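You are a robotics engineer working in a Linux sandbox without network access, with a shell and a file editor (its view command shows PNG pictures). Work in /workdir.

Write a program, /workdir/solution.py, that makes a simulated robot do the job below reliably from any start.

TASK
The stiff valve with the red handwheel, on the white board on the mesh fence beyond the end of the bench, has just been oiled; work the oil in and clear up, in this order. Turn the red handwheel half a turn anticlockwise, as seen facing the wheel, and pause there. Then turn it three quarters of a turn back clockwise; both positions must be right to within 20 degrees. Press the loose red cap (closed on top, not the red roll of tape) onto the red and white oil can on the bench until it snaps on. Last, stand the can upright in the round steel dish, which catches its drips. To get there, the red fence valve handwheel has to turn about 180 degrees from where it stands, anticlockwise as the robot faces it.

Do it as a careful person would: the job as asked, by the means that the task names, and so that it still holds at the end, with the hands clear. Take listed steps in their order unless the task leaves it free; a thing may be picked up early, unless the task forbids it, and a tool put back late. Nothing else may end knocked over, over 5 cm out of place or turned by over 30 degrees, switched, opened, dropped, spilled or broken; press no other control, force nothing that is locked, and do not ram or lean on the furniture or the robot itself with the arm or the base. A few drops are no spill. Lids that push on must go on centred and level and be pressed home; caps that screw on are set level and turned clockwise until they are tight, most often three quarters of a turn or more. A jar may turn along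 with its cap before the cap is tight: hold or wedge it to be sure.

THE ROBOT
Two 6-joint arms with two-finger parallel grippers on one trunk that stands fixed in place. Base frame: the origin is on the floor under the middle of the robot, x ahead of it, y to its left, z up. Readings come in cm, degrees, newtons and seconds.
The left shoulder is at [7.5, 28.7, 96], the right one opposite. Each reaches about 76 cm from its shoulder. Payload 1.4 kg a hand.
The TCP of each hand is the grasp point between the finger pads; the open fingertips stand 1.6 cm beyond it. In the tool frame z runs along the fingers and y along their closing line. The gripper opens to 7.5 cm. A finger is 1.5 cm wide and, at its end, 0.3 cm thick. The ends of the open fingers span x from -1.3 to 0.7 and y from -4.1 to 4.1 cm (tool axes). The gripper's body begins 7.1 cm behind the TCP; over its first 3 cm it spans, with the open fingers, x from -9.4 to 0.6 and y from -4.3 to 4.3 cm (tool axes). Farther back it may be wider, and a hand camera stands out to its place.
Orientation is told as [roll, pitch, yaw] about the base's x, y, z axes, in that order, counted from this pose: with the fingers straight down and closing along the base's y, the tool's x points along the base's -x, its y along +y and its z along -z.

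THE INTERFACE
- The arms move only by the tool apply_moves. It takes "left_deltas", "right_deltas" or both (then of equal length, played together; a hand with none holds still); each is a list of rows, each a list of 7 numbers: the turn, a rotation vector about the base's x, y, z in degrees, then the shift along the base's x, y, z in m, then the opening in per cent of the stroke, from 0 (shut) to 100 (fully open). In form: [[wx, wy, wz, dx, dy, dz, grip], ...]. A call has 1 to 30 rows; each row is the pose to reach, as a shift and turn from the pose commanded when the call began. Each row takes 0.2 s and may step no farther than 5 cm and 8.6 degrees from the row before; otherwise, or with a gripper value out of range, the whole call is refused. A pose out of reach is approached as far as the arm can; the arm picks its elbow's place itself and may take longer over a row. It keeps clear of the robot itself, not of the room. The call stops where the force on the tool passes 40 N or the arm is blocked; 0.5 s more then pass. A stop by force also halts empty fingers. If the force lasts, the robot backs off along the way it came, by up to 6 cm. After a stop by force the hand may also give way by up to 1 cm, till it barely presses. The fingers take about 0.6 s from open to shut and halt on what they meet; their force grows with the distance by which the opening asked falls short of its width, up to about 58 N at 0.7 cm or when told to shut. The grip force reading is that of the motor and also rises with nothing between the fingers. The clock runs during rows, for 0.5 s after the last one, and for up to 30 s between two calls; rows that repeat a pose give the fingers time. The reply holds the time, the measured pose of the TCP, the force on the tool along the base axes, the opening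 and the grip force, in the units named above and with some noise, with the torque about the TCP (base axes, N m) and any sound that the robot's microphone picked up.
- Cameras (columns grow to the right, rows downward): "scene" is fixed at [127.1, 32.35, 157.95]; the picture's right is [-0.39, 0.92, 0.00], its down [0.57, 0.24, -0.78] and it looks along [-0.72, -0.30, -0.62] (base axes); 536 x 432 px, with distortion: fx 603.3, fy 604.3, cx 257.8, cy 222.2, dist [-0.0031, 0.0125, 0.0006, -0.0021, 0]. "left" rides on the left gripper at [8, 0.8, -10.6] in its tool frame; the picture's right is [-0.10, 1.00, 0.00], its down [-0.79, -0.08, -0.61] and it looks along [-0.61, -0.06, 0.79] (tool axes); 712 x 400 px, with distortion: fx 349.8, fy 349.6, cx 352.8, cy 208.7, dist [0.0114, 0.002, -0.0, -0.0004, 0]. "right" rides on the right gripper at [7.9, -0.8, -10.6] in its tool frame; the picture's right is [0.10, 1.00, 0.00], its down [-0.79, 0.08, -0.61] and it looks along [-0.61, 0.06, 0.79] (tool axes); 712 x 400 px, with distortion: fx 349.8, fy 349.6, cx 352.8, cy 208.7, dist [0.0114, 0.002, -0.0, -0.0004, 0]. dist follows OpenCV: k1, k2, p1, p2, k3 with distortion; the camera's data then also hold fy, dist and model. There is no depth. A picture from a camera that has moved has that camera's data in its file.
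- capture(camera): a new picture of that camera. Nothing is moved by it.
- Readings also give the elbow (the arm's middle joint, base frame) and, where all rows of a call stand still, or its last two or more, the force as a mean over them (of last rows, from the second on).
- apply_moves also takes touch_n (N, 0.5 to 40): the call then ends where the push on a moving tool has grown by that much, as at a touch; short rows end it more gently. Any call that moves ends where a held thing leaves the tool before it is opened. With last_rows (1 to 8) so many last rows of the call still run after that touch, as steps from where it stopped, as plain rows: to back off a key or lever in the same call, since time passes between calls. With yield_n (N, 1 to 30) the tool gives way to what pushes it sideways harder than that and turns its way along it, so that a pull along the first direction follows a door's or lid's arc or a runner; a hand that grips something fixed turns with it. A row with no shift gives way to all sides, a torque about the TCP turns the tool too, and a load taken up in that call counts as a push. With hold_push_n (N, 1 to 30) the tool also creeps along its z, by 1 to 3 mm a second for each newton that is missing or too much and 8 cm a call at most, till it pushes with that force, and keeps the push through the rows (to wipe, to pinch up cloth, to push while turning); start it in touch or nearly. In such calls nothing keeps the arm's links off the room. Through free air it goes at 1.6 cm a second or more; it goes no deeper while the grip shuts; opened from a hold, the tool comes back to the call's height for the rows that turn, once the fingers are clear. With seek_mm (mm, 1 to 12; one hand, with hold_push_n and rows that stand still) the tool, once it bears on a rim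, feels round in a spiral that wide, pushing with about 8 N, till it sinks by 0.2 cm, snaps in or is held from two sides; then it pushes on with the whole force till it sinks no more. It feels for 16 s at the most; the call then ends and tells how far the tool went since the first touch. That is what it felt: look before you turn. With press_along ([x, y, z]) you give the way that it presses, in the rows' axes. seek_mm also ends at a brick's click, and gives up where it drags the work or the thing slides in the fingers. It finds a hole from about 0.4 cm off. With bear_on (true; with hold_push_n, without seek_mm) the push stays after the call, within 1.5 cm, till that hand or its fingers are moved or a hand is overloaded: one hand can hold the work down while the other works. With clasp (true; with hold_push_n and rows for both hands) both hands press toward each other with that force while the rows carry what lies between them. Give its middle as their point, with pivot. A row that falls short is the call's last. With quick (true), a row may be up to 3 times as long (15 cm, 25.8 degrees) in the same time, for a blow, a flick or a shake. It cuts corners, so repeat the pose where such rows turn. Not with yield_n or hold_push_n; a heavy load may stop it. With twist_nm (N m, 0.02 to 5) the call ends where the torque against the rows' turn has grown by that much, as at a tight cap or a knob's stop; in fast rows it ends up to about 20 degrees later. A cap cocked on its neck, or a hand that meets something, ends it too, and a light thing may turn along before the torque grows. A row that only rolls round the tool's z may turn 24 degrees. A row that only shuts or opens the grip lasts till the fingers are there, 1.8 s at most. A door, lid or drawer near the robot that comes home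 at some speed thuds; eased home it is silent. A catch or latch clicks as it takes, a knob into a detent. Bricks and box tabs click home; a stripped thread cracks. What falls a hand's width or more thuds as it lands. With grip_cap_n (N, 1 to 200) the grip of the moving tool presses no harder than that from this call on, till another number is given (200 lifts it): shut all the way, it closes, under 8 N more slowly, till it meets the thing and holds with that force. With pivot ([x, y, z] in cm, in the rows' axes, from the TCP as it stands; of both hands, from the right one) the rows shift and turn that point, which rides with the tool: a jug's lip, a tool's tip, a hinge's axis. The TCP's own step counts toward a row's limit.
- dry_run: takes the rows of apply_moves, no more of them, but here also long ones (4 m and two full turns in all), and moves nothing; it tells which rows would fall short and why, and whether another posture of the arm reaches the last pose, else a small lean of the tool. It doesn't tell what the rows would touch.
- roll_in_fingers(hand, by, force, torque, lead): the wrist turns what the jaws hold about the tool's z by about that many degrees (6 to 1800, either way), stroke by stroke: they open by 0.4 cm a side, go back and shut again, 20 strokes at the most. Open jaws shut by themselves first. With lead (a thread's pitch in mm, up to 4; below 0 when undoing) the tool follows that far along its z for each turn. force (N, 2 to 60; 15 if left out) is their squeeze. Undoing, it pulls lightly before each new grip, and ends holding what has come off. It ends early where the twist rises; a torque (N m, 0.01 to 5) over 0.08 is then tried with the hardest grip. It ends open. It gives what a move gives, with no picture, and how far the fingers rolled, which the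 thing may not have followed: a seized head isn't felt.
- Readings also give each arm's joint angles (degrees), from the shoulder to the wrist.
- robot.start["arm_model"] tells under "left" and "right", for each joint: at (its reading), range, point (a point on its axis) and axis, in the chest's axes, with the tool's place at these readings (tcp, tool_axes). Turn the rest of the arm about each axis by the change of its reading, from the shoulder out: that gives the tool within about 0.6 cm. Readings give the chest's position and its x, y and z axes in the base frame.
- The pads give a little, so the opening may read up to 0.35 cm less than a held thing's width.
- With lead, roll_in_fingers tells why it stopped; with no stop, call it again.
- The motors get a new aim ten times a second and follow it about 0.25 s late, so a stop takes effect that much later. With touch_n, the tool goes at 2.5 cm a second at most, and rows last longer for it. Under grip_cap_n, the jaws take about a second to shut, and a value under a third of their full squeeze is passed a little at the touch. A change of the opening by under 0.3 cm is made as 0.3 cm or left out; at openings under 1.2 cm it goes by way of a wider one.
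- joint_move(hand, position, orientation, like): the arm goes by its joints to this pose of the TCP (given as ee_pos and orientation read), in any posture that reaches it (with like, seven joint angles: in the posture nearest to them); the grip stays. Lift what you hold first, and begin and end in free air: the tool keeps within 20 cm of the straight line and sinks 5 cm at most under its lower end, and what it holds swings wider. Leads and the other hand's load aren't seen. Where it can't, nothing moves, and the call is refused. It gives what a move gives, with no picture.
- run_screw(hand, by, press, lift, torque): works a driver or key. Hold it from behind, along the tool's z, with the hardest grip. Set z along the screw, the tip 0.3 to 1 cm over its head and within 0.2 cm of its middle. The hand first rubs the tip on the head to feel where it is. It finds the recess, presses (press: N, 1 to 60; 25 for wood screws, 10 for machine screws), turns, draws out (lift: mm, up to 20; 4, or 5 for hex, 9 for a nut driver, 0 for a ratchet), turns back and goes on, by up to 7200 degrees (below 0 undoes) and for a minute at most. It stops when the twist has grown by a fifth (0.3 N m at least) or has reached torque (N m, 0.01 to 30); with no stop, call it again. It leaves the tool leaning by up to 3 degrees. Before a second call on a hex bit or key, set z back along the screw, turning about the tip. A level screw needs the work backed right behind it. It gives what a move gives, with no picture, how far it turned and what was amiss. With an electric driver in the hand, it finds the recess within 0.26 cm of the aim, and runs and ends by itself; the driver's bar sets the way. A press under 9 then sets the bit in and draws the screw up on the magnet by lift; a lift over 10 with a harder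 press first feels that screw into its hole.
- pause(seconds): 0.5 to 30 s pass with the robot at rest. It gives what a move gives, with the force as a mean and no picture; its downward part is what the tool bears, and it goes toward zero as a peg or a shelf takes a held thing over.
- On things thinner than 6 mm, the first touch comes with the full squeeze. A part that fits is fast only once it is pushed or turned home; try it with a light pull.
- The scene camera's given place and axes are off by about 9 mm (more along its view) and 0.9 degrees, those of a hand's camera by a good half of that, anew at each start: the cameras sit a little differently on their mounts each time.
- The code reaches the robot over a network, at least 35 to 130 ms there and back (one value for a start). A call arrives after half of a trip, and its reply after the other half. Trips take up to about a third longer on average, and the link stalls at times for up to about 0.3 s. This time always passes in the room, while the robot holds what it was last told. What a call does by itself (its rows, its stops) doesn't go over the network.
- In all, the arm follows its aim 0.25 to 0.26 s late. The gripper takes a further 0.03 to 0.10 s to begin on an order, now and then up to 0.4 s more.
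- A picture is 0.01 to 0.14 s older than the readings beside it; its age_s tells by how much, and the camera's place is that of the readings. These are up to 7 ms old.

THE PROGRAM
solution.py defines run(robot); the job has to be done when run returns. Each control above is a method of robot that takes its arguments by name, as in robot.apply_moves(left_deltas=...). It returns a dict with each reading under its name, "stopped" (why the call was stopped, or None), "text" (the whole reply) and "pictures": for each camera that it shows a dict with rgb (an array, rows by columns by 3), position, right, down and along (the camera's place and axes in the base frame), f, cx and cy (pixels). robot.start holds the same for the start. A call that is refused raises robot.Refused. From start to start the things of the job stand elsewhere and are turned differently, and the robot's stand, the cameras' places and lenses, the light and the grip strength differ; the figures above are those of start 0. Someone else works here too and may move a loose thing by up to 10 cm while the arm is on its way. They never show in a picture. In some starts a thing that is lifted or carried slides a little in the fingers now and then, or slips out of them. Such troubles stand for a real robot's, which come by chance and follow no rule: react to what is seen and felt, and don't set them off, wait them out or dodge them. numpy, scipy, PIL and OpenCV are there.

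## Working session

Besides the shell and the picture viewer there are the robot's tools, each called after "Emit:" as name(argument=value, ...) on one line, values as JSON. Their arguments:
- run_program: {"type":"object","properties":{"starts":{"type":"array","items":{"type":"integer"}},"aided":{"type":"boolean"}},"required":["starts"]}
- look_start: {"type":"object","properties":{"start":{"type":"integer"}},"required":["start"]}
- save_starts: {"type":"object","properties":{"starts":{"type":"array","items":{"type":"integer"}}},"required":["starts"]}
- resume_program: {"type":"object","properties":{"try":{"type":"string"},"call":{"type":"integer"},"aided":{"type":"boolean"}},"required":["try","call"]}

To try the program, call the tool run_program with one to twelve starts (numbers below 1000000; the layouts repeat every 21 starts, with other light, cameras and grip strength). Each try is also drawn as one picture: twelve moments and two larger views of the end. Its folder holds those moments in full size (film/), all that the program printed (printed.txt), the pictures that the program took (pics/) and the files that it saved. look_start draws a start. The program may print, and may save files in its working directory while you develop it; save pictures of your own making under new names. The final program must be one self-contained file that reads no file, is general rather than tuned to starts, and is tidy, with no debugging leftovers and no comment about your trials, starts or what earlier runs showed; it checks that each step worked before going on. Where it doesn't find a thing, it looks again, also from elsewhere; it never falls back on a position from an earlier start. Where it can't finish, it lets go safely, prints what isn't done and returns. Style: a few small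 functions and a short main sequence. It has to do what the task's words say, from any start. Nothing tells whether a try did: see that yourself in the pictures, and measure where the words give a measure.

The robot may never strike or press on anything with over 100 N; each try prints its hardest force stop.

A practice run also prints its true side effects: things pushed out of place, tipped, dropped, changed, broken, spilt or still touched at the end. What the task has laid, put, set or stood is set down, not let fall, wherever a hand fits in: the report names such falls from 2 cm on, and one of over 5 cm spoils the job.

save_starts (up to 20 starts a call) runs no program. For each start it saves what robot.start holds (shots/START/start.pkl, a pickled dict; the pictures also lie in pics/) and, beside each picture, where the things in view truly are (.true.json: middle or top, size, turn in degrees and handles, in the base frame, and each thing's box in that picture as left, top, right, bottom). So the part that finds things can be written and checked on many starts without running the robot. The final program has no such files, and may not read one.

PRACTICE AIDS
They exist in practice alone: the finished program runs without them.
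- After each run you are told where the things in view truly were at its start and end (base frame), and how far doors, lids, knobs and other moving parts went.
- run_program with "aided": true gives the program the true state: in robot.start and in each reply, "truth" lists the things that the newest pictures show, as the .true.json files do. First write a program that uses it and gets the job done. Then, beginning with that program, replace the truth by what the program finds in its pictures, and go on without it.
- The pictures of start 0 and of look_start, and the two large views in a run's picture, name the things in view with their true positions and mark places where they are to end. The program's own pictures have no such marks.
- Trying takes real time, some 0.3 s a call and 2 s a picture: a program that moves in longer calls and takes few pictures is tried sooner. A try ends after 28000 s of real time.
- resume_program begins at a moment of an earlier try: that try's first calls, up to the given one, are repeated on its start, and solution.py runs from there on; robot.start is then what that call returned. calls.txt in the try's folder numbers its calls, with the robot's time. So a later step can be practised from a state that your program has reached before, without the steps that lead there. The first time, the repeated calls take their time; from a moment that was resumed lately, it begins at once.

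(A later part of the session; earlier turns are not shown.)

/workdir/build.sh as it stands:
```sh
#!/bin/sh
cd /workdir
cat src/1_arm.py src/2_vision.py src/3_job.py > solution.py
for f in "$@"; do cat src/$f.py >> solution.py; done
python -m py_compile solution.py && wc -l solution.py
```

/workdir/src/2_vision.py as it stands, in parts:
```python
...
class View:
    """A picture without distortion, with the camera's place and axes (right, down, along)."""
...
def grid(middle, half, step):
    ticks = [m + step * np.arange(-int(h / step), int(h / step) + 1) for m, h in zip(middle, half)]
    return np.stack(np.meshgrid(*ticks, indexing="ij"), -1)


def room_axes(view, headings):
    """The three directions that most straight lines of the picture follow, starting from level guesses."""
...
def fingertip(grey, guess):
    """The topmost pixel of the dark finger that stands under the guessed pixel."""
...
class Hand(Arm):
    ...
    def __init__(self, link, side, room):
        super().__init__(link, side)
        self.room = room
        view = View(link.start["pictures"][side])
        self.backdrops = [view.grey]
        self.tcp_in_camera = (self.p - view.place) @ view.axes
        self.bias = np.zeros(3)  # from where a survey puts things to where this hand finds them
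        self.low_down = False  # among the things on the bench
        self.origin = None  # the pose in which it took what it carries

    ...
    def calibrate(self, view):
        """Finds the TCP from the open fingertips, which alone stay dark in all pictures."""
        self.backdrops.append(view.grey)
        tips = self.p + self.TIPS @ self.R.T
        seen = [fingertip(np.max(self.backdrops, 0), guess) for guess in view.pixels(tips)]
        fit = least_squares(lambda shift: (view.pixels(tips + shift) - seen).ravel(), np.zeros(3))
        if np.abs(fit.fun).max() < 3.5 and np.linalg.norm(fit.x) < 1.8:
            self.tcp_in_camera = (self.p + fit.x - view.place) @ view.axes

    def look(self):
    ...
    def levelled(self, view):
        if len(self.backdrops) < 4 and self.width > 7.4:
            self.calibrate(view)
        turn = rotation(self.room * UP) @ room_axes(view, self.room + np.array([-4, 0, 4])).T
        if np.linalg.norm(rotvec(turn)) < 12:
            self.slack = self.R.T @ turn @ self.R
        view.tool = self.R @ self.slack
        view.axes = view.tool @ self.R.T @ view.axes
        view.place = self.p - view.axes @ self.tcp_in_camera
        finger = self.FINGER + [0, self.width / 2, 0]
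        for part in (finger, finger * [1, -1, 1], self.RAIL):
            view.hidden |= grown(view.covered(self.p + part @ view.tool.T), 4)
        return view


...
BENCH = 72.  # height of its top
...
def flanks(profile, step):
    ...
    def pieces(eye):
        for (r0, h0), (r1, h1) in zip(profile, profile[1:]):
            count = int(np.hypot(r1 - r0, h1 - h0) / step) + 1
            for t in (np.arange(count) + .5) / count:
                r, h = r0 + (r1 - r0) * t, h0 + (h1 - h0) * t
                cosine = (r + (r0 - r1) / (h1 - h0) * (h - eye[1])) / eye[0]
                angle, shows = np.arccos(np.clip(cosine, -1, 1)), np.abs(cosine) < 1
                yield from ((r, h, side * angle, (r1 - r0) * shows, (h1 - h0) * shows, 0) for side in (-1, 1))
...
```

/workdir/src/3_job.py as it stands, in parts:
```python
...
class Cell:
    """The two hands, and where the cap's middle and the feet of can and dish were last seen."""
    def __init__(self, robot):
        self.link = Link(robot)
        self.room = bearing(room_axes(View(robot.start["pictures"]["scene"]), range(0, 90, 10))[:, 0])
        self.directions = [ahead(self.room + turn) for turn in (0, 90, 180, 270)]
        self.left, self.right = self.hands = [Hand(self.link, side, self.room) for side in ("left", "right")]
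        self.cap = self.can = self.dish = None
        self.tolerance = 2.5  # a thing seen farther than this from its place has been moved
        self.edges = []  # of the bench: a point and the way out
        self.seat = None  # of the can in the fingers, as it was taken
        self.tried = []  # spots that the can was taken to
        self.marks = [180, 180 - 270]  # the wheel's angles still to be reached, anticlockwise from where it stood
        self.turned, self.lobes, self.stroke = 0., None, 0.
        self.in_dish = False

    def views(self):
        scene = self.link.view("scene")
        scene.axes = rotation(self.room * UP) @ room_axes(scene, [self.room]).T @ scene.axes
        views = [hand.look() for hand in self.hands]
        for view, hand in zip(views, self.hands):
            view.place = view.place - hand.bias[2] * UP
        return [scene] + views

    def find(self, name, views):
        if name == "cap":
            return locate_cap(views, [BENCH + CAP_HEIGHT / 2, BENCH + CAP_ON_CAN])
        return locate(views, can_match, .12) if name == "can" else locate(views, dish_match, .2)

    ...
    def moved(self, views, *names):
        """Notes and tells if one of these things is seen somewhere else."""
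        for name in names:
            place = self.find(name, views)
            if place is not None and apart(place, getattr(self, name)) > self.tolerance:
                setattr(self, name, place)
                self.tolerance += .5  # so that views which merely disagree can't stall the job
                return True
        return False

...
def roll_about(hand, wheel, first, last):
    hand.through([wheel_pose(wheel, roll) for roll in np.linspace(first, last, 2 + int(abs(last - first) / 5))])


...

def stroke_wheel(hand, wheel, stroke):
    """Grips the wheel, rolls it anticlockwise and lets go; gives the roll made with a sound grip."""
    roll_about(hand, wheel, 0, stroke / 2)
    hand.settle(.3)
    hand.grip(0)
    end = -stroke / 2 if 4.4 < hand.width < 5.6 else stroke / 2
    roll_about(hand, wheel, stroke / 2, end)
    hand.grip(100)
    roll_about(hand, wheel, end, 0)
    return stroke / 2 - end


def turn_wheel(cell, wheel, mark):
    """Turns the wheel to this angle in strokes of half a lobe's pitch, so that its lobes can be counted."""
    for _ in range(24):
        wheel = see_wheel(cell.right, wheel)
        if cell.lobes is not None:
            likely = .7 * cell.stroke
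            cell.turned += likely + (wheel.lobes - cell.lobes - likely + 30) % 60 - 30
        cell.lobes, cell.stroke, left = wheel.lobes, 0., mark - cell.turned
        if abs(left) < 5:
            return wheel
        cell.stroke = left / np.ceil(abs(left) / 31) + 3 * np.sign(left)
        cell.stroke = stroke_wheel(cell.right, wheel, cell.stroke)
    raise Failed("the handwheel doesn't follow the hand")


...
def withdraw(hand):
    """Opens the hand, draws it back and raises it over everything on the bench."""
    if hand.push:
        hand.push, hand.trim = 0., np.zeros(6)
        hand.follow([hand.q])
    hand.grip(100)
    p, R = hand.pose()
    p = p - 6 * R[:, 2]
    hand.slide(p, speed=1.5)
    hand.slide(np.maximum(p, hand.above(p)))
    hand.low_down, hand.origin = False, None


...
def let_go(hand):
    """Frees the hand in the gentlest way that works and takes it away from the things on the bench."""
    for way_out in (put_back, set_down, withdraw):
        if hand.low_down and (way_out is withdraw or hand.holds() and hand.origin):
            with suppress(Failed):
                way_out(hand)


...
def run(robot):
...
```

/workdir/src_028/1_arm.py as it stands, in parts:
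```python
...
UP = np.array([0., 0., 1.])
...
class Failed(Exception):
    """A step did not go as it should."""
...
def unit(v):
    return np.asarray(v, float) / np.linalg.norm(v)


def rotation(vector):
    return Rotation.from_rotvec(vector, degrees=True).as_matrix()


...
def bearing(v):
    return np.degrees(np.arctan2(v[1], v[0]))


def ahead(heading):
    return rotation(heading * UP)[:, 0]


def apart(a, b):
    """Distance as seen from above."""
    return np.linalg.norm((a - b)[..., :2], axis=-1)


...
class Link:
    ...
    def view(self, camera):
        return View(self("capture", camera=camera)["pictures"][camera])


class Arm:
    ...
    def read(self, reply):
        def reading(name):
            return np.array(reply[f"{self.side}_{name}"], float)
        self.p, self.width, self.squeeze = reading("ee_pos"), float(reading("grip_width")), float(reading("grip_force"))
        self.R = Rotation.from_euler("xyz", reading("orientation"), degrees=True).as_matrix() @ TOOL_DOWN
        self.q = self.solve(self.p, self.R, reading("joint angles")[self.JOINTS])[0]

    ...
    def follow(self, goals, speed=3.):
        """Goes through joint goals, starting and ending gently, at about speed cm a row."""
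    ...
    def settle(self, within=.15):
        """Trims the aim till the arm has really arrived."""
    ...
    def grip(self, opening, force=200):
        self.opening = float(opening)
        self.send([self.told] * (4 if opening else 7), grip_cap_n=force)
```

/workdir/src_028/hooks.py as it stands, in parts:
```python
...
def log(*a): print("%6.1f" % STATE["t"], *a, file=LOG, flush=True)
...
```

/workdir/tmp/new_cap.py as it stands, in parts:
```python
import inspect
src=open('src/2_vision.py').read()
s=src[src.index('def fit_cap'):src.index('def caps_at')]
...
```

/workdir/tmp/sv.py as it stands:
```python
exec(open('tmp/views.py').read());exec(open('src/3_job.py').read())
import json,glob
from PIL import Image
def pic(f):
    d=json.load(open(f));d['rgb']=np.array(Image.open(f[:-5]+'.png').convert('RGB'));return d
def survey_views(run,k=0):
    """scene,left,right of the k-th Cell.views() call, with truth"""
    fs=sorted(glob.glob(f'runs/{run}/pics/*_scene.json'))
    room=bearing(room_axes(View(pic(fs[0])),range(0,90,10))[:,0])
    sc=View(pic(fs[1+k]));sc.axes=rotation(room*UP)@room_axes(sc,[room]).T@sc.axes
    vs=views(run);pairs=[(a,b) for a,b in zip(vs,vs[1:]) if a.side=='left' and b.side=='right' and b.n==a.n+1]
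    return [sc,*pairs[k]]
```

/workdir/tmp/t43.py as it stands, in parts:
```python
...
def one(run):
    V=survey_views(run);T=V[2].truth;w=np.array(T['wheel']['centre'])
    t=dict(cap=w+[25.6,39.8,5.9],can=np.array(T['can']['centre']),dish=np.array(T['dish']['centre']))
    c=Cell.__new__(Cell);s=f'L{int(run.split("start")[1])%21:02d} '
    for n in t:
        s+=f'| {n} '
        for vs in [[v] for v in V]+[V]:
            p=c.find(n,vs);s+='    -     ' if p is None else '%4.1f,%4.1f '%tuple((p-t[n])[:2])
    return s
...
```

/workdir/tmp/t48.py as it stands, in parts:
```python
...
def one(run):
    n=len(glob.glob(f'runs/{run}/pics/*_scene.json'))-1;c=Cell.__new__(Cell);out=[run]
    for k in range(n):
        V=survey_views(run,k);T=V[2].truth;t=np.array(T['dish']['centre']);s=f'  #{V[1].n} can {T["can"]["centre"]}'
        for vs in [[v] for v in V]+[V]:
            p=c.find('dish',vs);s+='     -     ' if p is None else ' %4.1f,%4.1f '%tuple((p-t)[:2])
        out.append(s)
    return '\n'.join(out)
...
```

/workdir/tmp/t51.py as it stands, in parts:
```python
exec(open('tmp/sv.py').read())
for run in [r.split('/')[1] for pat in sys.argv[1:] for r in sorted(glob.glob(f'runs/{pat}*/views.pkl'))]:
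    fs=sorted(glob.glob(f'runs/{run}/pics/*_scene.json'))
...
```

```bash
cd /workdir; python - <<'E'
def sub(f,a,b):
    s=open(f).read(); assert s.count(a)==1,(f,a,s.count(a)); open(f,'w').write(s.replace(a,b))
V,J='src/2_vision.py','src/3_job.py'
sub(V,'''        self.backdrops = [view.grey]
''','''        self.brightest, self.calibrations = view.grey, 0
''')
sub(V,'''        self.backdrops.append(view.grey)
''','''        self.brightest = np.maximum(self.brightest, view.grey)
''')
sub(V,'fingertip(np.max(self.backdrops, 0), guess)','fingertip(self.brightest, guess)')
sub(V,'''np.linalg.norm(fit.x) < 1.8:
            self.tcp_in_camera = (self.p + fit.x - view.place) @ view.axes
''','''np.linalg.norm(fit.x) < 3.5:
            self.tcp_in_camera = (self.p + fit.x - view.place) @ view.axes
            self.calibrations += 1
''')
sub(V,'if len(self.backdrops) < 4 and','if self.calibrations < 3 and')
sub(V,'(h - eye[1])) / eye[0]','(h - eye[1])) / (eye[0] + 1e-6)')
sub(J,'''        self.room = bearing(room_axes(View(robot.start["pictures"]["scene"]), range(0, 90, 10))[:, 0])
''','''        scene = View(robot.start["pictures"]["scene"])
        axes = room_axes(scene, range(0, 90, 10))
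        self.room = bearing(axes[:, 0])
        self.scene_axes = rotation(self.room * UP) @ axes.T @ scene.axes
''')
sub(J,'''        scene.axes = rotation(self.room * UP) @ room_axes(scene, [self.room]).T @ scene.axes
''','''        scene.axes = self.scene_axes
''')
sub(J,'''            place = self.find(name, views)
            if place is not None and apart(place, getattr(self, name)) > self.tolerance:
                setattr(self, name, place)
''','''            was, place = getattr(self, name), self.find(name, views)
            if place is not None and apart(place, was) > self.tolerance:
                setattr(self, name, place + 1.2 * unit(was - place))  # a glance is less sure than a survey
''')
sub(J,'''    """Grips the wheel, rolls it anticlockwise and lets go; gives the roll made with a sound grip."""
    roll_about(hand, wheel, 0, stroke / 2)
    hand.settle(.3)
    hand.grip(0)
    end = -stroke / 2 if 4.4 < hand.width < 5.6 else stroke / 2
    roll_about(hand, wheel, stroke / 2, end)
    hand.grip(100)
    roll_about(hand, wheel, end, 0)
    return stroke / 2 - end
''','''    """Grips the wheel, rolls it anticlockwise and lets go."""
    roll_about(hand, wheel, 0, stroke / 2)
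    hand.settle(.3)
    hand.grip(0)
    if not 4.4 < hand.width < 5.6:
        raise Failed("the grip missed the handwheel")
    roll_about(hand, wheel, stroke / 2, -stroke / 2)
    hand.grip(100)
    roll_about(hand, wheel, -stroke / 2, 0)
''')
sub(J,'''        cell.stroke = left / np.ceil(abs(left) / 31) + 3 * np.sign(left)
        cell.stroke = stroke_wheel(cell.right, wheel, cell.stroke)
''','''        cell.stroke = left / np.ceil(abs(left) / 31) + 3 * np.sign(left)
        stroke_wheel(cell.right, wheel, cell.stroke)
''')
sub(J,'for way_out in (put_back, set_down, withdraw):','for way_out in (put_back, set_down, withdraw, withdraw, withdraw):')
sub('tmp/sv.py','''    room=bearing(room_axes(View(pic(fs[0])),range(0,90,10))[:,0])
    sc=View(pic(fs[1+k]));sc.axes=rotation(room*UP)@room_axes(sc,[room]).T@sc.axes''','''    ax=room_axes(View(pic(fs[0])),range(0,90,10));room=bearing(ax[:,0])
    sc=View(pic(fs[1+k]));sc.axes=rotation(room*UP)@ax.T@sc.axes''')
E
cat > tmp/t52.py <<'E'
exec(open('tmp/sv.py').read())
from multiprocessing import Pool
def one(run):
    try: V=survey_views(run,0)+survey_views(run,1)
    except Exception: return run
    T=V[2].truth;w=np.array(T['wheel']['centre'])
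    t=dict(cap=w+[25.6,39.8,5.9],can=np.array(T['can']['centre']),dish=np.array(T['dish']['centre']))
    c=Cell.__new__(Cell);s=f'L{int(run.split("start")[1])%21:02d} '
    feet=grid([56,20,BENCH],[28,42,0],.5)[:,:,0]
    for n,match in (('can',can_match),('dish',dish_match),('cap',None)):
        p=c.find(n,V);s+=f'| {n} '+('    -     ' if p is None else '%4.1f,%4.1f '%tuple((p-t[n])[:2]))
        if match:
            maps=[np.maximum(match(v,feet.reshape(-1,3)),0).reshape(feet.shape[:2]) for v in V]
            sup=sum(cv2.dilate(m,np.ones((7,7))) for m in maps);off=apart(feet,t[n])
            s+='%.2f/%.2f ('%(sup[off<3].max(),sup[off>7].max())+' '.join('%2.0f'%(100*m[off<3].max()) for m in maps)+')'
    return s
runs=[r.split('/')[1] for pat in sys.argv[1:] for r in sorted(glob.glob(f'runs/{pat}*/views.pkl'))]
with Pool(2) as P: print('\n'.join(sorted(P.map(one,runs))))
E
python tmp/t52.py 029
```

```text
029_start66
L00 | can  0.5,-0.2 1.10/0.03 ( 9  3 44 10 14 31)| dish  0.4,-0.2 1.40/0.42 (27 20 19 29 21 24)| cap  0.0,-0.5 
L01 | can  0.2, 0.3 1.61/0.00 (17 13 44 17 29 41)| dish  0.4,-0.1 1.12/0.32 (21 21  5 22 23 19)| cap  0.1, 0.1 
L02 | can  0.6,-0.5 1.45/0.03 (24 23 22 28 21 28)| dish  0.5,-0.3 1.17/0.44 (23 17 11 24 21 21)| cap -0.0,-0.6 
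L04 | can -0.1, 0.6 1.59/0.04 (19 29 33 19 25 35)| dish -0.1,-0.2 0.96/0.33 (22 23  0 23 19 10)| cap  0.3, 1.1 
L05 | can  0.0,-0.1 1.05/0.02 ( 3 25 33  3 14 28)| dish  0.0,-0.3 1.12/0.36 (25 18  0 27 26 16)| cap  0.0, 0.0 
L06 | can  0.3, 0.8 1.46/0.02 (18 22 33 18 21 35)| dish -0.1, 0.4 1.09/0.25 (18 18 15 18 20 20)| cap  0.6, 0.8 
L07 | can -0.0, 0.2 1.45/0.01 (15 24 37 15 19 36)| dish -0.3,-0.1 1.05/0.36 (19 19  7 21 24 15)| cap -0.4, 0.2 
L08 | can  0.5, 0.6 1.03/0.04 ( 9  8 33 13 13 27)| dish  0.3,-0.3 0.94/0.41 (14 20  9 14 22 16)| cap -0.3, 0.1 
L09 | can  0.7,-0.4 1.65/0.01 (29 37 17 32 25 24)| dish  0.8,-0.1 1.11/0.34 (19 21 10 20 22 20)| cap  0.6,-0.4 
L10 | can -0.3,-0.3 0.79/0.08 (16  0 13 13 14 22)| dish -0.5,-0.9 0.99/0.32 (26 11  0 26 28  8)| cap -0.2, 0.4 
```

```bash
cd /workdir; python - <<'E'
def sub(f,a,b):
    s=open(f).read(); assert s.count(a)==1,(f,a,s.count(a)); open(f,'w').write(s.replace(a,b))
V,J='src/2_vision.py','src/3_job.py'
sub(J,'''def stroke_wheel(hand, wheel, stroke):
    """Grips the wheel, rolls it anticlockwise and lets go."""
''','''def stroke_wheel(cell, wheel, stroke):
    """Grips the wheel, rolls it anticlockwise and lets go."""
    hand = cell.right
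''')
sub(J,'''        raise Failed("the grip missed the handwheel")
''','''        raise Failed("the grip missed the handwheel")
    cell.stroke = stroke
''')
sub(J,'''        cell.stroke = left / np.ceil(abs(left) / 31) + 3 * np.sign(left)
        stroke_wheel(cell.right, wheel, cell.stroke)
''','''        stroke_wheel(cell, wheel, left / np.ceil(abs(left) / 31) + 3 * np.sign(left))
''')
sub(J,'''    if hand.push:
        hand.push, hand.trim = 0., np.zeros(6)
        hand.follow([hand.q])
    hand.grip(100)
''','''    pushing, hand.push = hand.push > 0, 0.
    if pushing:
        hand.trim = np.zeros(6)
        hand.follow([hand.q])
    hand.grip(100)
''')
E
./build.sh hooks
```

```text
1212 solution.py
```

Emit:
run_program(starts=[66,90,74,75,76,77,78,79,80,81,82,83], aided=true)

```text
start 66: the program ran to its end; ended at 339 s after 283 calls; force stops 0; side effects: none; picture: runs/030_start66/film.png
truly, at the start (base frame, cm): red fence valve handwheel middle [44.5, -34.8, 68.4], turned to 360.0 degrees (shut 0.0, open 1440.0); penetrating oil can middle [60.5, 15.5, 80.1], turned -113.0 degrees; steel parts dish middle [48.2, 31.2, 74.1], turned 101.0 degrees
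truly, at the end (base frame, cm): red fence valve handwheel middle [44.5, -34.8, 68.4], turned to 268.8 degrees (shut 0.0, open 1440.0); penetrating oil can middle [48.4, 31.0, 81.5], turned -97.0 degrees; steel parts dish middle [48.2, 31.2, 74.1], turned 102.0 degrees; lid middle [48.4, 31.0, 88.7], turned 157.0 degrees
truly, parts that move: red fence valve handwheel turns from 0 (shut) to 1440 (open) degrees: 360 at the start, 268.8 to 540.2 on the way, 268.8 at the end; red tie tab turns from 0 (shut) to 25 (open) degrees: -0 at the start, -0 to -0 on the way, -0 at the end; yellow cable tie tail turns from 0 (shut) to 30 (open) degrees: -0 at the start, -0 to -0 on the way, -0 at the end; green bench valve handwheel turns from 0 (shut) to 1440 (open) degrees: 0 at the start, 0 to 0 on the way, 0 at the end; fittings drawer slides from 0 (shut) to 340 (open) mm: 0 at the start, 0 to 0 on the way, 0 at the end
All done.

start 90: the program ran to its end; ended at 328 s after 282 calls; force stops 0; side effects: none; picture: runs/030_start90/film.png
truly, at the start (base frame, cm): red fence valve handwheel middle [40.9, -31.3, 68.4], turned to 360.0 degrees (shut 0.0, open 1440.0); penetrating oil can middle [60.5, 15.8, 80.1], turned 135.0 degrees; steel parts dish middle [48.8, 25.9, 74.1], turned -50.0 degrees; red tie tab middle [52.5, -33.1, 76.9], turned to -0.0 degrees (shut 0.0, open 25.0); lid middle [66.5, 8.5, 74.3], turned 135.0 degrees
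truly, at the end (base frame, cm): red fence valve handwheel middle [40.9, -31.3, 68.4], turned to 267.7 degrees (shut 0.0, open 1440.0); penetrating oil can middle [48.9, 25.8, 81.5], turned 147.0 degrees; steel parts dish middle [48.8, 25.9, 74.1], turned -50.0 degrees; lid middle [48.9, 25.8, 88.7], turned 137.0 degrees
truly, parts that move: red fence valve handwheel turns from 0 (shut) to 1440 (open) degrees: 360 at the start, 267.7 to 541.1 on the way, 267.7 at the end; red tie tab turns from 0 (shut) to 25 (open) degrees: -0 at the start, -0 to -0 on the way, -0 at the end; yellow cable tie tail turns from 0 (shut) to 30 (open) degrees: -0 at the start, -0 to -0 on the way, -0 at the end; green bench valve handwheel turns from 0 (shut) to 1440 (open) degrees: 0 at the start, 0 to 0 on the way, 0 at the end; fittings drawer slides from 0 (shut) to 340 (open) mm: 0 at the start, 0 to 0 on the way, 0 at the end
All done.

start 74: the program ran to its end; ended at 397 s after 326 calls; force stops 0; side effects: none; picture: runs/030_start74/film.png
truly, at the start (base frame, cm): red fence valve handwheel middle [44.5, -34.8, 68.4], turned to 360.0 degrees (shut 0.0, open 1440.0); penetrating oil can middle [64.4, 11.9, 80.1], turned 135.0 degrees; steel parts dish middle [54.6, 35.8, 74.1], turned -113.0 degrees; red tie tab middle [56.1, -36.6, 76.9], turned to -0.0 degrees (shut 0.0, open 25.0)
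truly, at the end (base frame, cm): red fence valve handwheel middle [44.5, -34.8, 68.4], turned to 268.0 degrees (shut 0.0, open 1440.0); penetrating oil can middle [55.2, 35.6, 81.5], turned 164.0 degrees; steel parts dish middle [54.6, 35.8, 74.1], turned -113.0 degrees; lid middle [55.2, 35.6, 88.7], turned 148.0 degrees
truly, parts that move: red fence valve handwheel turns from 0 (shut) to 1440 (open) degrees: 360 at the start, 268 to 541.5 on the way, 268 at the end; red tie tab turns from 0 (shut) to 25 (open) degrees: -0 at the start, -0 to -0 on the way, -0 at the end; yellow cable tie tail turns from 0 (shut) to 30 (open) degrees: -0 at the start, -0 to -0 on the way, -0 at the end; green bench valve handwheel turns from 0 (shut) to 1440 (open) degrees: 0 at the start, 0 to 0 on the way, 0 at the end; fittings drawer slides from 0 (shut) to 340 (open) mm: 0 at the start, 0 to 0 on the way, 0 at the end
Setback in standing the can in the dish: the can has slid in the fingers.
All done.

start 75: the program ran to its end; ended at 345 s after 276 calls; force stops 0; side effects: none; picture: runs/030_start75/film.png
truly, at the start (base frame, cm): red fence valve handwheel middle [40.9, -38.4, 68.4], turned to 360.0 degrees (shut 0.0, open 1440.0); penetrating oil can middle [60.2, 13.1, 80.1], turned -5.0 degrees; steel parts dish middle [62.5, 32.0, 74.1], turned 121.0 degrees; red tie tab middle [52.5, -40.2, 76.9], turned to -0.0 degrees (shut 0.0, open 25.0); lid middle [66.5, 1.4, 74.3], turned 135.0 degrees
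truly, at the end (base frame, cm): red fence valve handwheel middle [40.9, -38.4, 68.4], turned to 268.0 degrees (shut 0.0, open 1440.0); penetrating oil can middle [62.9, 32.1, 81.5], turned 12.0 degrees; steel parts dish middle [62.5, 32.0, 74.1], turned 121.0 degrees; lid middle [62.9, 32.1, 88.7], turned 150.0 degrees
truly, parts that move: red fence valve handwheel turns from 0 (shut) to 1440 (open) degrees: 360 at the start, 268 to 540.8 on the way, 268 at the end; red tie tab turns from 0 (shut) to 25 (open) degrees: -0 at the start, -0 to -0 on the way, -0 at the end; yellow cable tie tail turns from 0 (shut) to 30 (open) degrees: -0 at the start, -0 to -0 on the way, -0 at the end; green bench valve handwheel turns from 0 (shut) to 1440 (open) degrees: 0 at the start, 0 to 0 on the way, 0 at the end; relief valve ring slides from 0 (shut) to 6 (open) mm: -0 at the start, -0 to -0 on the way, -0 at the end
All done.

start 76: the program ran to its end; ended at 277 s after 233 calls; force stops 0; side effects: none; picture: runs/030_start76/film.png
truly, at the start (base frame, cm): red fence valve handwheel middle [40.9, -38.4, 68.4], turned to 360.0 degrees (shut 0.0, open 1440.0); penetrating oil can middle [57.0, 19.2, 80.1], turned -151.0 degrees; steel parts dish middle [47.0, 32.2, 74.1], turned 61.0 degrees; red tie tab middle [52.5, -40.2, 76.9], turned to -0.0 degrees (shut 0.0, open 25.0)
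truly, at the end (base frame, cm): red fence valve handwheel middle [40.9, -38.4, 68.4], turned to 268.1 degrees (shut 0.0, open 1440.0); penetrating oil can middle [47.4, 32.0, 81.5], turned -137.0 degrees; steel parts dish middle [47.0, 32.2, 74.1], turned 61.0 degrees; lid middle [47.4, 32.0, 88.7], turned 170.0 degrees
truly, parts that move: red fence valve handwheel turns from 0 (shut) to 1440 (open) degrees: 360 at the start, 268.1 to 541.4 on the way, 268.1 at the end; red tie tab turns from 0 (shut) to 25 (open) degrees: -0 at the start, -0 to -0 on the way, -0 at the end; yellow cable tie tail turns from 0 (shut) to 30 (open) degrees: -0 at the start, -0 to -0 on the way, -0 at the end; green bench valve handwheel turns from 0 (shut) to 1440 (open) degrees: 0 at the start, 0 to 0 on the way, 0 at the end
All done.

start 77: the program ran to its end; ended at 331 s after 277 calls; force stops 0; side effects: none; picture: runs/030_start77/film.png
truly, at the start (base frame, cm): red fence valve handwheel middle [40.9, -31.3, 68.4], turned to 360.0 degrees (shut 0.0, open 1440.0); penetrating oil can middle [61.2, 15.2, 80.1], turned 135.0 degrees; steel parts dish middle [50.3, 29.9, 74.1], turned -27.0 degrees; red tie tab middle [52.5, -33.1, 76.9], turned to -0.0 degrees (shut 0.0, open 25.0)
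truly, at the end (base frame, cm): red fence valve handwheel middle [40.9, -31.3, 68.4], turned to 268.9 degrees (shut 0.0, open 1440.0); penetrating oil can middle [50.0, 29.7, 81.5], turned 151.0 degrees; steel parts dish middle [50.3, 29.9, 74.1], turned -27.0 degrees; lid middle [50.0, 29.7, 88.7], turned 153.0 degrees
truly, parts that move: red fence valve handwheel turns from 0 (shut) to 1440 (open) degrees: 360 at the start, 268.9 to 540.4 on the way, 268.9 at the end; red tie tab turns from 0 (shut) to 25 (open) degrees: -0 at the start, -0 to -0 on the way, -0 at the end; yellow cable tie tail turns from 0 (shut) to 30 (open) degrees: -0 at the start, -0 to -0 on the way, -0 at the end; green bench valve handwheel turns from 0 (shut) to 1440 (open) degrees: 0 at the start, 0 to 0 on the way, 0 at the end; fittings drawer slides from 0 (shut) to 340 (open) mm: 0 at the start, 0 to 0 on the way, 0 at the end; relief valve ring slides from 0 (shut) to 6 (open) mm: -0 at the start, -0 to -0 on the way, -0 at the end
All done.

start 78: the program ran to its end; ended at 312 s after 248 calls; force stops 0; side effects: none; picture: runs/030_start78/film.png
truly, at the start (base frame, cm): red fence valve handwheel middle [44.5, -34.8, 68.4], turned to 360.0 degrees (shut 0.0, open 1440.0); penetrating oil can middle [57.6, 21.8, 80.1], turned -131.0 degrees; steel parts dish middle [62.7, 36.3, 74.1], turned -140.0 degrees
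truly, at the end (base frame, cm): red fence valve handwheel middle [44.5, -34.8, 68.4], turned to 268.3 degrees (shut 0.0, open 1440.0); penetrating oil can middle [63.1, 36.1, 81.5], turned -115.0 degrees; steel parts dish middle [62.7, 36.3, 74.1], turned -140.0 degrees; lid middle [63.1, 36.1, 88.7], turned 162.0 degrees
truly, parts that move: red fence valve handwheel turns from 0 (shut) to 1440 (open) degrees: 360 at the start, 268.3 to 541 on the way, 268.3 at the end; red tie tab turns from 0 (shut) to 25 (open) degrees: -0 at the start, -0 to -0 on the way, -0 at the end; yellow cable tie tail turns from 0 (shut) to 30 (open) degrees: -0 at the start, -0 to -0 on the way, -0 at the end; green bench valve handwheel turns from 0 (shut) to 1440 (open) degrees: 0 at the start, 0 to 0 on the way, 0 at the end; fittings drawer slides from 0 (shut) to 340 (open) mm: 0 at the start, 0 to 0 on the way, 0 at the end
All done.

start 79: the program ran to its end; ended at 347 s after 290 calls; force stops 0; side effects: none; picture: runs/030_start79/film.png
truly, at the start (base frame, cm): red fence valve handwheel middle [44.5, -34.8, 68.4], turned to 360.0 degrees (shut 0.0, open 1440.0); penetrating oil can middle [56.6, 13.6, 80.1], turned -127.0 degrees; steel parts dish middle [53.3, 34.4, 74.1], turned 135.0 degrees; red tie tab middle [56.1, -36.6, 76.9], turned to -0.0 degrees (shut 0.0, open 25.0)
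truly, at the end (base frame, cm): red fence valve handwheel middle [44.5, -34.8, 68.4], turned to 268.0 degrees (shut 0.0, open 1440.0); penetrating oil can middle [53.0, 33.7, 81.5], turned -104.0 degrees; steel parts dish middle [53.3, 34.4, 74.1], turned 135.0 degrees; lid middle [53.0, 33.7, 88.7], turned 141.0 degrees
truly, parts that move: red fence valve handwheel turns from 0 (shut) to 1440 (open) degrees: 360 at the start, 268 to 540.3 on the way, 268 at the end; red tie tab turns from 0 (shut) to 25 (open) degrees: -0 at the start, -0 to -0 on the way, -0 at the end; yellow cable tie tail turns from 0 (shut) to 30 (open) degrees: -0 at the start, -0 to -0 on the way, -0 at the end; green bench valve handwheel turns from 0 (shut) to 1440 (open) degrees: 0 at the start, 0 to 0 on the way, 0 at the end; fittings drawer slides from 0 (shut) to 340 (open) mm: 0 at the start, 0 to 0 on the way, 0 at the end
All done.

start 80: the program ran to its end; ended at 311 s after 248 calls; force stops 0; side effects: none; picture: runs/030_start80/film.png
truly, at the start (base frame, cm): red fence valve handwheel middle [48.0, -38.4, 68.4], turned to 360.0 degrees (shut 0.0, open 1440.0); penetrating oil can middle [65.3, 12.0, 80.1], turned -120.0 degrees; steel parts dish middle [51.7, 26.8, 74.1], turned 63.0 degrees; red tie tab middle [59.6, -40.2, 76.9], turned to -0.0 degrees (shut 0.0, open 25.0)
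truly, at the end (base frame, cm): red fence valve handwheel middle [48.0, -38.4, 68.4], turned to 270.9 degrees (shut 0.0, open 1440.0); penetrating oil can middle [51.7, 26.6, 81.5], turned -106.0 degrees; steel parts dish middle [51.7, 26.8, 74.1], turned 63.0 degrees; lid middle [51.7, 26.6, 88.7], turned 160.0 degrees
truly, parts that move: red fence valve handwheel turns from 0 (shut) to 1440 (open) degrees: 360 at the start, 270.9 to 538.1 on the way, 270.9 at the end; red tie tab turns from 0 (shut) to 25 (open) degrees: -0 at the start, -0 to -0 on the way, -0 at the end; yellow cable tie tail turns from 0 (shut) to 30 (open) degrees: -0 at the start, -0 to -0 on the way, -0 at the end; green bench valve handwheel turns from 0 (shut) to 1440 (open) degrees: 0 at the start, 0 to 0 on the way, 0 at the end; fittings drawer slides from 0 (shut) to 340 (open) mm: 0 at the start, 0 to 0 on the way, 0 at the end
All done.

start 81: the program ran to its end; ended at 342 s after 282 calls; force stops 0; side effects: none; picture: runs/030_start81/film.png
truly, at the start (base frame, cm): red fence valve handwheel middle [48.0, -38.4, 68.4], turned to 360.0 degrees (shut 0.0, open 1440.0); penetrating oil can middle [62.4, 16.1, 80.1], turned 161.0 degrees; steel parts dish middle [54.0, 31.7, 74.1], turned -2.0 degrees; red tie tab middle [59.6, -40.2, 76.9], turned to -0.0 degrees (shut 0.0, open 25.0)
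truly, at the end (base frame, cm): red fence valve handwheel middle [48.0, -38.4, 68.4], turned to 269.9 degrees (shut 0.0, open 1440.0); penetrating oil can middle [53.7, 31.4, 81.5], turned 177.0 degrees; steel parts dish middle [54.0, 31.7, 74.1], turned -1.0 degrees; lid middle [53.7, 31.4, 88.7], turned 164.0 degrees
truly, parts that move: red fence valve handwheel turns from 0 (shut) to 1440 (open) degrees: 360 at the start, 269.9 to 540.1 on the way, 269.9 at the end; red tie tab turns from 0 (shut) to 25 (open) degrees: -0 at the start, -0 to -0 on the way, -0 at the end; yellow cable tie tail turns from 0 (shut) to 30 (open) degrees: -0 at the start, -0 to -0 on the way, -0 at the end; green bench valve handwheel turns from 0 (shut) to 1440 (open) degrees: 0 at the start, 0 to 0 on the way, 0 at the end; fittings drawer slides from 0 (shut) to 340 (open) mm: 0 at the start, 0 to 0 on the way, 0 at the end
All done.

start 82: the program ran to its end; ended at 281 s after 240 calls; force stops 0; side effects: none; picture: runs/030_start82/film.png
truly, at the start (base frame, cm): red fence valve handwheel middle [40.9, -31.3, 68.4], turned to 360.0 degrees (shut 0.0, open 1440.0); penetrating oil can middle [60.0, 20.1, 80.1], turned 127.0 degrees; steel parts dish middle [43.6, 31.6, 74.1], turned 178.0 degrees; red tie tab middle [52.5, -33.1, 76.9], turned to -0.0 degrees (shut 0.0, open 25.0)
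truly, at the end (base frame, cm): red fence valve handwheel middle [40.9, -31.3, 68.4], turned to 267.3 degrees (shut 0.0, open 1440.0); penetrating oil can middle [44.1, 31.6, 81.5], turned 140.0 degrees; steel parts dish middle [43.6, 31.6, 74.1], turned 178.0 degrees; lid middle [44.1, 31.6, 88.7], turned 127.0 degrees; red tie tab middle [52.5, -33.1, 76.9], turned to -0.0 degrees (shut 0.0, open 25.0)
truly, parts that move: red fence valve handwheel turns from 0 (shut) to 1440 (open) degrees: 360 at the start, 267.3 to 541.6 on the way, 267.3 at the end; red tie tab turns from 0 (shut) to 25 (open) degrees: -0 at the start, -0 to -0 on the way, -0 at the end; yellow cable tie tail turns from 0 (shut) to 30 (open) degrees: -0 at the start, -0 to -0 on the way, -0 at the end; green bench valve handwheel turns from 0 (shut) to 1440 (open) degrees: 0 at the start, 0 to 0 on the way, 0 at the end; fittings drawer slides from 0 (shut) to 340 (open) mm: 0 at the start, 0 to 0 on the way, 0 at the end
All done.

start 83: the program ran to its end; ended at 357 s after 298 calls; force stops 0; side effects: none; picture: runs/030_start83/film.png
truly, at the start (base frame, cm): red fence valve handwheel middle [44.5, -34.8, 68.4], turned to 360.0 degrees (shut 0.0, open 1440.0); penetrating oil can middle [64.4, 11.9, 80.1], turned 135.0 degrees; steel parts dish middle [57.7, 33.4, 74.1], turned 125.0 degrees; red tie tab middle [56.1, -36.6, 76.9], turned to -0.0 degrees (shut 0.0, open 25.0)
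truly, at the end (base frame, cm): red fence valve handwheel middle [44.5, -34.8, 68.4], turned to 269.8 degrees (shut 0.0, open 1440.0); penetrating oil can middle [58.3, 32.9, 81.5], turned 157.0 degrees; steel parts dish middle [57.7, 33.4, 74.1], turned 125.0 degrees; lid middle [58.3, 32.9, 88.7], turned 150.0 degrees; red tie tab middle [56.1, -36.6, 76.9], turned to -0.0 degrees (shut 0.0, open 25.0)
truly, parts that move: red fence valve handwheel turns from 0 (shut) to 1440 (open) degrees: 360 at the start, 269.8 to 539.7 on the way, 269.8 at the end; red tie tab turns from 0 (shut) to 25 (open) degrees: -0 at the start, -0 to -0 on the way, -0 at the end; yellow cable tie tail turns from 0 (shut) to 30 (open) degrees: -0 at the start, -0 to -0 on the way, -0 at the end; green bench valve handwheel turns from 0 (shut) to 1440 (open) degrees: 0 at the start, 0 to 0 on the way, 0 at the end; fittings drawer slides from 0 (shut) to 340 (open) mm: 0 at the start, 0 to 0 on the way, 0 at the end
All done.
```

```bash
cd /workdir; cp -r src src_030; cat > src/fool.py <<'E'

_rng, _done = None, set()
def _shift(cell, name, key):
    global _rng
    if key in _done: return
    _done.add(key)
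    _rng = _rng or np.random.default_rng(int(cell.room * 1e6) % 99991)
    for _ in range(200):
        d = ahead(_rng.uniform(0, 360)) * _rng.uniform(3, 10); p = getattr(cell, name) + d
        if apart(p, cell.left.base) < (64 if name != "cap" else 68) and apart(p, cell.left.base) > 38 and (name == "cap" or apart(p, cell.dish if name == "can" else cell.can) > 11): break
    else: return
    setattr(cell, name, p); log("   !! fool", key, name, d, "->", p)
_plan, _sight, _take_can, _to_dish = plan_capping, sight_can, take_can, carry_to_dish
def plan_capping(cell, views):
    _shift(cell, "cap", 1); return _plan(cell, views)
def sight_can(cell, *a):
    _shift(cell, "can", 2); return _sight(cell, *a)
def take_can(cell, *a):
    _shift(cell, "can", ("take", cell.link.snapped)); return _take_can(cell, *a)
def carry_to_dish(cell):
    _shift(cell, "dish", 4); return _to_dish(cell)
E
./build.sh novalve hooks fool
```

```text
1236 solution.py
```

Emit:
run_program(starts=[84,85,86,87,88,89], aided=true)

```text
start 84: the program ran to its end; ended at 170 s after 162 calls; force stops 0; side effects: none; picture: runs/031_start84/film.png
truly, at the start (base frame, cm): red fence valve handwheel middle [44.5, -41.9, 68.4], turned to 360.0 degrees (shut 0.0, open 1440.0); penetrating oil can middle [57.3, 8.3, 80.1], turned 115.0 degrees; steel parts dish middle [47.7, 17.3, 74.1], turned 135.0 degrees
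truly, at the end (base frame, cm): red fence valve handwheel middle [44.5, -41.9, 68.4], turned to 360.0 degrees (shut 0.0, open 1440.0); penetrating oil can middle [47.8, 19.4, 81.5], turned 120.0 degrees; steel parts dish middle [47.7, 17.3, 74.1], turned 135.0 degrees; lid middle [47.8, 19.4, 88.7], turned 152.0 degrees
truly, parts that move: red fence valve handwheel turns from 0 (shut) to 1440 (open) degrees: 360 at the start, 360 to 360 on the way, 360 at the end; red tie tab turns from 0 (shut) to 25 (open) degrees: -0 at the start, -0 to -0 on the way, -0 at the end; green bench valve handwheel turns from 0 (shut) to 1440 (open) degrees: 0 at the start, 0 to 0 on the way, 0 at the end
Setback in capping the can: things have been moved.
All done.

start 85: the program ran to its end; ended at 173 s after 180 calls; force stops 0; side effects: none; picture: runs/031_start85/film.png
truly, at the start (base frame, cm): red fence valve handwheel middle [44.5, -27.8, 68.4], turned to 360.0 degrees (shut 0.0, open 1440.0); penetrating oil can middle [64.4, 31.3, 80.1], turned -114.0 degrees; steel parts dish middle [45.7, 33.7, 74.1], turned -46.0 degrees; red tie tab middle [56.1, -29.5, 76.9], turned to -0.0 degrees (shut 0.0, open 25.0)
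truly, at the end (base frame, cm): red fence valve handwheel middle [44.5, -27.8, 68.4], turned to 360.0 degrees (shut 0.0, open 1440.0); penetrating oil can middle [45.5, 36.7, 81.5], turned -116.0 degrees; steel parts dish middle [45.7, 34.1, 74.1], turned -48.0 degrees; lid middle [45.5, 36.7, 88.7], turned 149.0 degrees
truly, parts that move: red fence valve handwheel turns from 0 (shut) to 1440 (open) degrees: 360 at the start, 360 to 360 on the way, 360 at the end; red tie tab turns from 0 (shut) to 25 (open) degrees: -0 at the start, -0 to -0 on the way, -0 at the end; yellow cable tie tail turns from 0 (shut) to 30 (open) degrees: -0 at the start, -0 to -0 on the way, -0 at the end; green bench valve handwheel turns from 0 (shut) to 1440 (open) degrees: 0 at the start, 0 to 0 on the way, 0 at the end; fittings drawer slides from 0 (shut) to 340 (open) mm: 0 at the start, 0 to 0 on the way, 0 at the end
Setback in capping the can: things have been moved.
Setback in standing the can in the dish: things have been moved.
All done.

start 86: the program ran to its end; ended at 233 s after 223 calls; force stops 0; side effects: none; picture: runs/031_start86/film.png
truly, at the start (base frame, cm): red fence valve handwheel middle [40.9, -38.4, 68.4], turned to 360.0 degrees (shut 0.0, open 1440.0); penetrating oil can middle [57.2, 11.1, 80.1], turned -42.0 degrees; steel parts dish middle [52.8, 28.3, 74.1], turned -56.0 degrees; red tie tab middle [52.5, -40.2, 76.9], turned to -0.0 degrees (shut 0.0, open 25.0)
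truly, at the end (base frame, cm): red fence valve handwheel middle [40.9, -38.4, 68.4], turned to 360.0 degrees (shut 0.0, open 1440.0); penetrating oil can middle [51.8, 27.6, 81.5], turned -24.0 degrees; steel parts dish middle [52.8, 28.3, 74.1], turned -56.0 degrees; lid middle [51.8, 27.6, 88.7], turned 140.0 degrees
truly, parts that move: red fence valve handwheel turns from 0 (shut) to 1440 (open) degrees: 360 at the start, 360 to 360 on the way, 360 at the end; red tie tab turns from 0 (shut) to 25 (open) degrees: -0 at the start, -0 to -0 on the way, -0 at the end; yellow cable tie tail turns from 0 (shut) to 30 (open) degrees: -0 at the start, -0 to -0 on the way, -0 at the end; green bench valve handwheel turns from 0 (shut) to 1440 (open) degrees: 0 at the start, 0 to 0 on the way, 0 at the end
Setback in capping the can: things have been moved.
Setback in standing the can in the dish: the cap is not where it was.
All done.

start 87: the program ran to its end; ended at 214 s after 206 calls; force stops 0; side effects: none; picture: runs/031_start87/film.png
truly, at the start (base frame, cm): red fence valve handwheel middle [44.5, -34.8, 68.4], turned to 360.0 degrees (shut 0.0, open 1440.0); penetrating oil can middle [60.5, 15.5, 80.1], turned -113.0 degrees; steel parts dish middle [48.2, 31.2, 74.1], turned 101.0 degrees
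truly, at the end (base frame, cm): red fence valve handwheel middle [44.5, -34.8, 68.4], turned to 360.0 degrees (shut 0.0, open 1440.0); penetrating oil can middle [47.9, 30.6, 81.5], turned -96.0 degrees; steel parts dish middle [48.2, 31.2, 74.1], turned 101.0 degrees; lid middle [47.9, 30.6, 88.7], turned 158.0 degrees
truly, parts that move: red fence valve handwheel turns from 0 (shut) to 1440 (open) degrees: 360 at the start, 360 to 360 on the way, 360 at the end; red tie tab turns from 0 (shut) to 25 (open) degrees: -0 at the start, -0 to -0 on the way, -0 at the end; yellow cable tie tail turns from 0 (shut) to 30 (open) degrees: -0 at the start, -0 to -0 on the way, -0 at the end; green bench valve handwheel turns from 0 (shut) to 1440 (open) degrees: 0 at the start, 0 to 0 on the way, 0 at the end; fittings drawer slides from 0 (shut) to 340 (open) mm: 0 at the start, 0 to 0 on the way, 0 at the end
Setback in capping the can: things have been moved.
Setback in standing the can in the dish: things have been moved.
All done.

start 88: the program ran to its end; ended at 349 s after 278 calls; force stops 0; side effects: none; picture: runs/031_start88/film.png
truly, at the start (base frame, cm): red fence valve handwheel middle [44.5, -34.8, 68.4], turned to 360.0 degrees (shut 0.0, open 1440.0); penetrating oil can middle [65.1, 11.2, 80.1], turned 135.0 degrees; steel parts dish middle [53.1, 36.3, 74.1], turned -22.0 degrees
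truly, at the end (base frame, cm): red fence valve handwheel middle [44.5, -34.8, 68.4], turned to 360.0 degrees (shut 0.0, open 1440.0); penetrating oil can middle [62.3, 21.9, 80.1], turned 145.0 degrees; steel parts dish middle [53.1, 36.3, 74.1], turned -22.0 degrees
truly, parts that move: red fence valve handwheel turns from 0 (shut) to 1440 (open) degrees: 360 at the start, 360 to 360 on the way, 360 at the end; red tie tab turns from 0 (shut) to 25 (open) degrees: -0 at the start, -0 to -0 on the way, -0 at the end; yellow cable tie tail turns from 0 (shut) to 30 (open) degrees: -0 at the start, -0 to -0 on the way, -0 at the end; green bench valve handwheel turns from 0 (shut) to 1440 (open) degrees: 0 at the start, 0 to 0 on the way, 0 at the end; fittings drawer slides from 0 (shut) to 340 (open) mm: 0 at the start, 0 to 0 on the way, 0 at the end
Setback in capping the can: the dish is not to be seen.
Setback in capping the can: the dish is not to be seen.
Setback in capping the can: the dish is not to be seen.
Setback in capping the can: the dish is not to be seen.
Setback in capping the can: the dish is not to be seen.
Setback in capping the can: the dish is not to be seen.
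Setback in capping the can: the can is not where it was.
Setback in capping the can: the dish is not to be seen.
Setback in capping the can: the dish is not to be seen.
Setback in capping the can: the dish is not to be seen.
Setback in capping the can: the dish is not to be seen.
Setback in capping the can: the dish is not to be seen.
Setback in capping the can: the dish is not to be seen.
Setback in capping the can: the dish is not to be seen.
Not done: capping the can, standing the can in the dish.

start 89: the program ran to its end; ended at 176 s after 184 calls; force stops 0; side effects: none; picture: runs/031_start89/film.png
truly, at the start (base frame, cm): red fence valve handwheel middle [44.5, -27.8, 68.4], turned to 360.0 degrees (shut 0.0, open 1440.0); penetrating oil can middle [62.3, 26.4, 80.1], turned -33.0 degrees; steel parts dish middle [51.9, 43.6, 74.1], turned -104.0 degrees; red tie tab middle [56.1, -29.5, 76.9], turned to -0.0 degrees (shut 0.0, open 25.0)
truly, at the end (base frame, cm): red fence valve handwheel middle [44.5, -27.8, 68.4], turned to 360.0 degrees (shut 0.0, open 1440.0); penetrating oil can middle [52.5, 43.5, 81.5], turned -12.0 degrees; steel parts dish middle [51.9, 43.6, 74.1], turned -104.0 degrees; lid middle [52.5, 43.5, 88.7], turned 167.0 degrees
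truly, parts that move: red fence valve handwheel turns from 0 (shut) to 1440 (open) degrees: 360 at the start, 360 to 360 on the way, 360 at the end; red tie tab turns from 0 (shut) to 25 (open) degrees: -0 at the start, -0 to -0 on the way, -0 at the end; yellow cable tie tail turns from 0 (shut) to 30 (open) degrees: -0 at the start, -0 to -0 on the way, -0 at the end; green bench valve handwheel turns from 0 (shut) to 1440 (open) degrees: 0 at the start, 0 to 0 on the way, 0 at the end; fittings drawer slides from 0 (shut) to 340 (open) mm: 0 at the start, 0 to 0 on the way, 0 at the end
Setback in capping the can: things have been moved.
Setback in standing the can in the dish: things have been moved.
All done.
```

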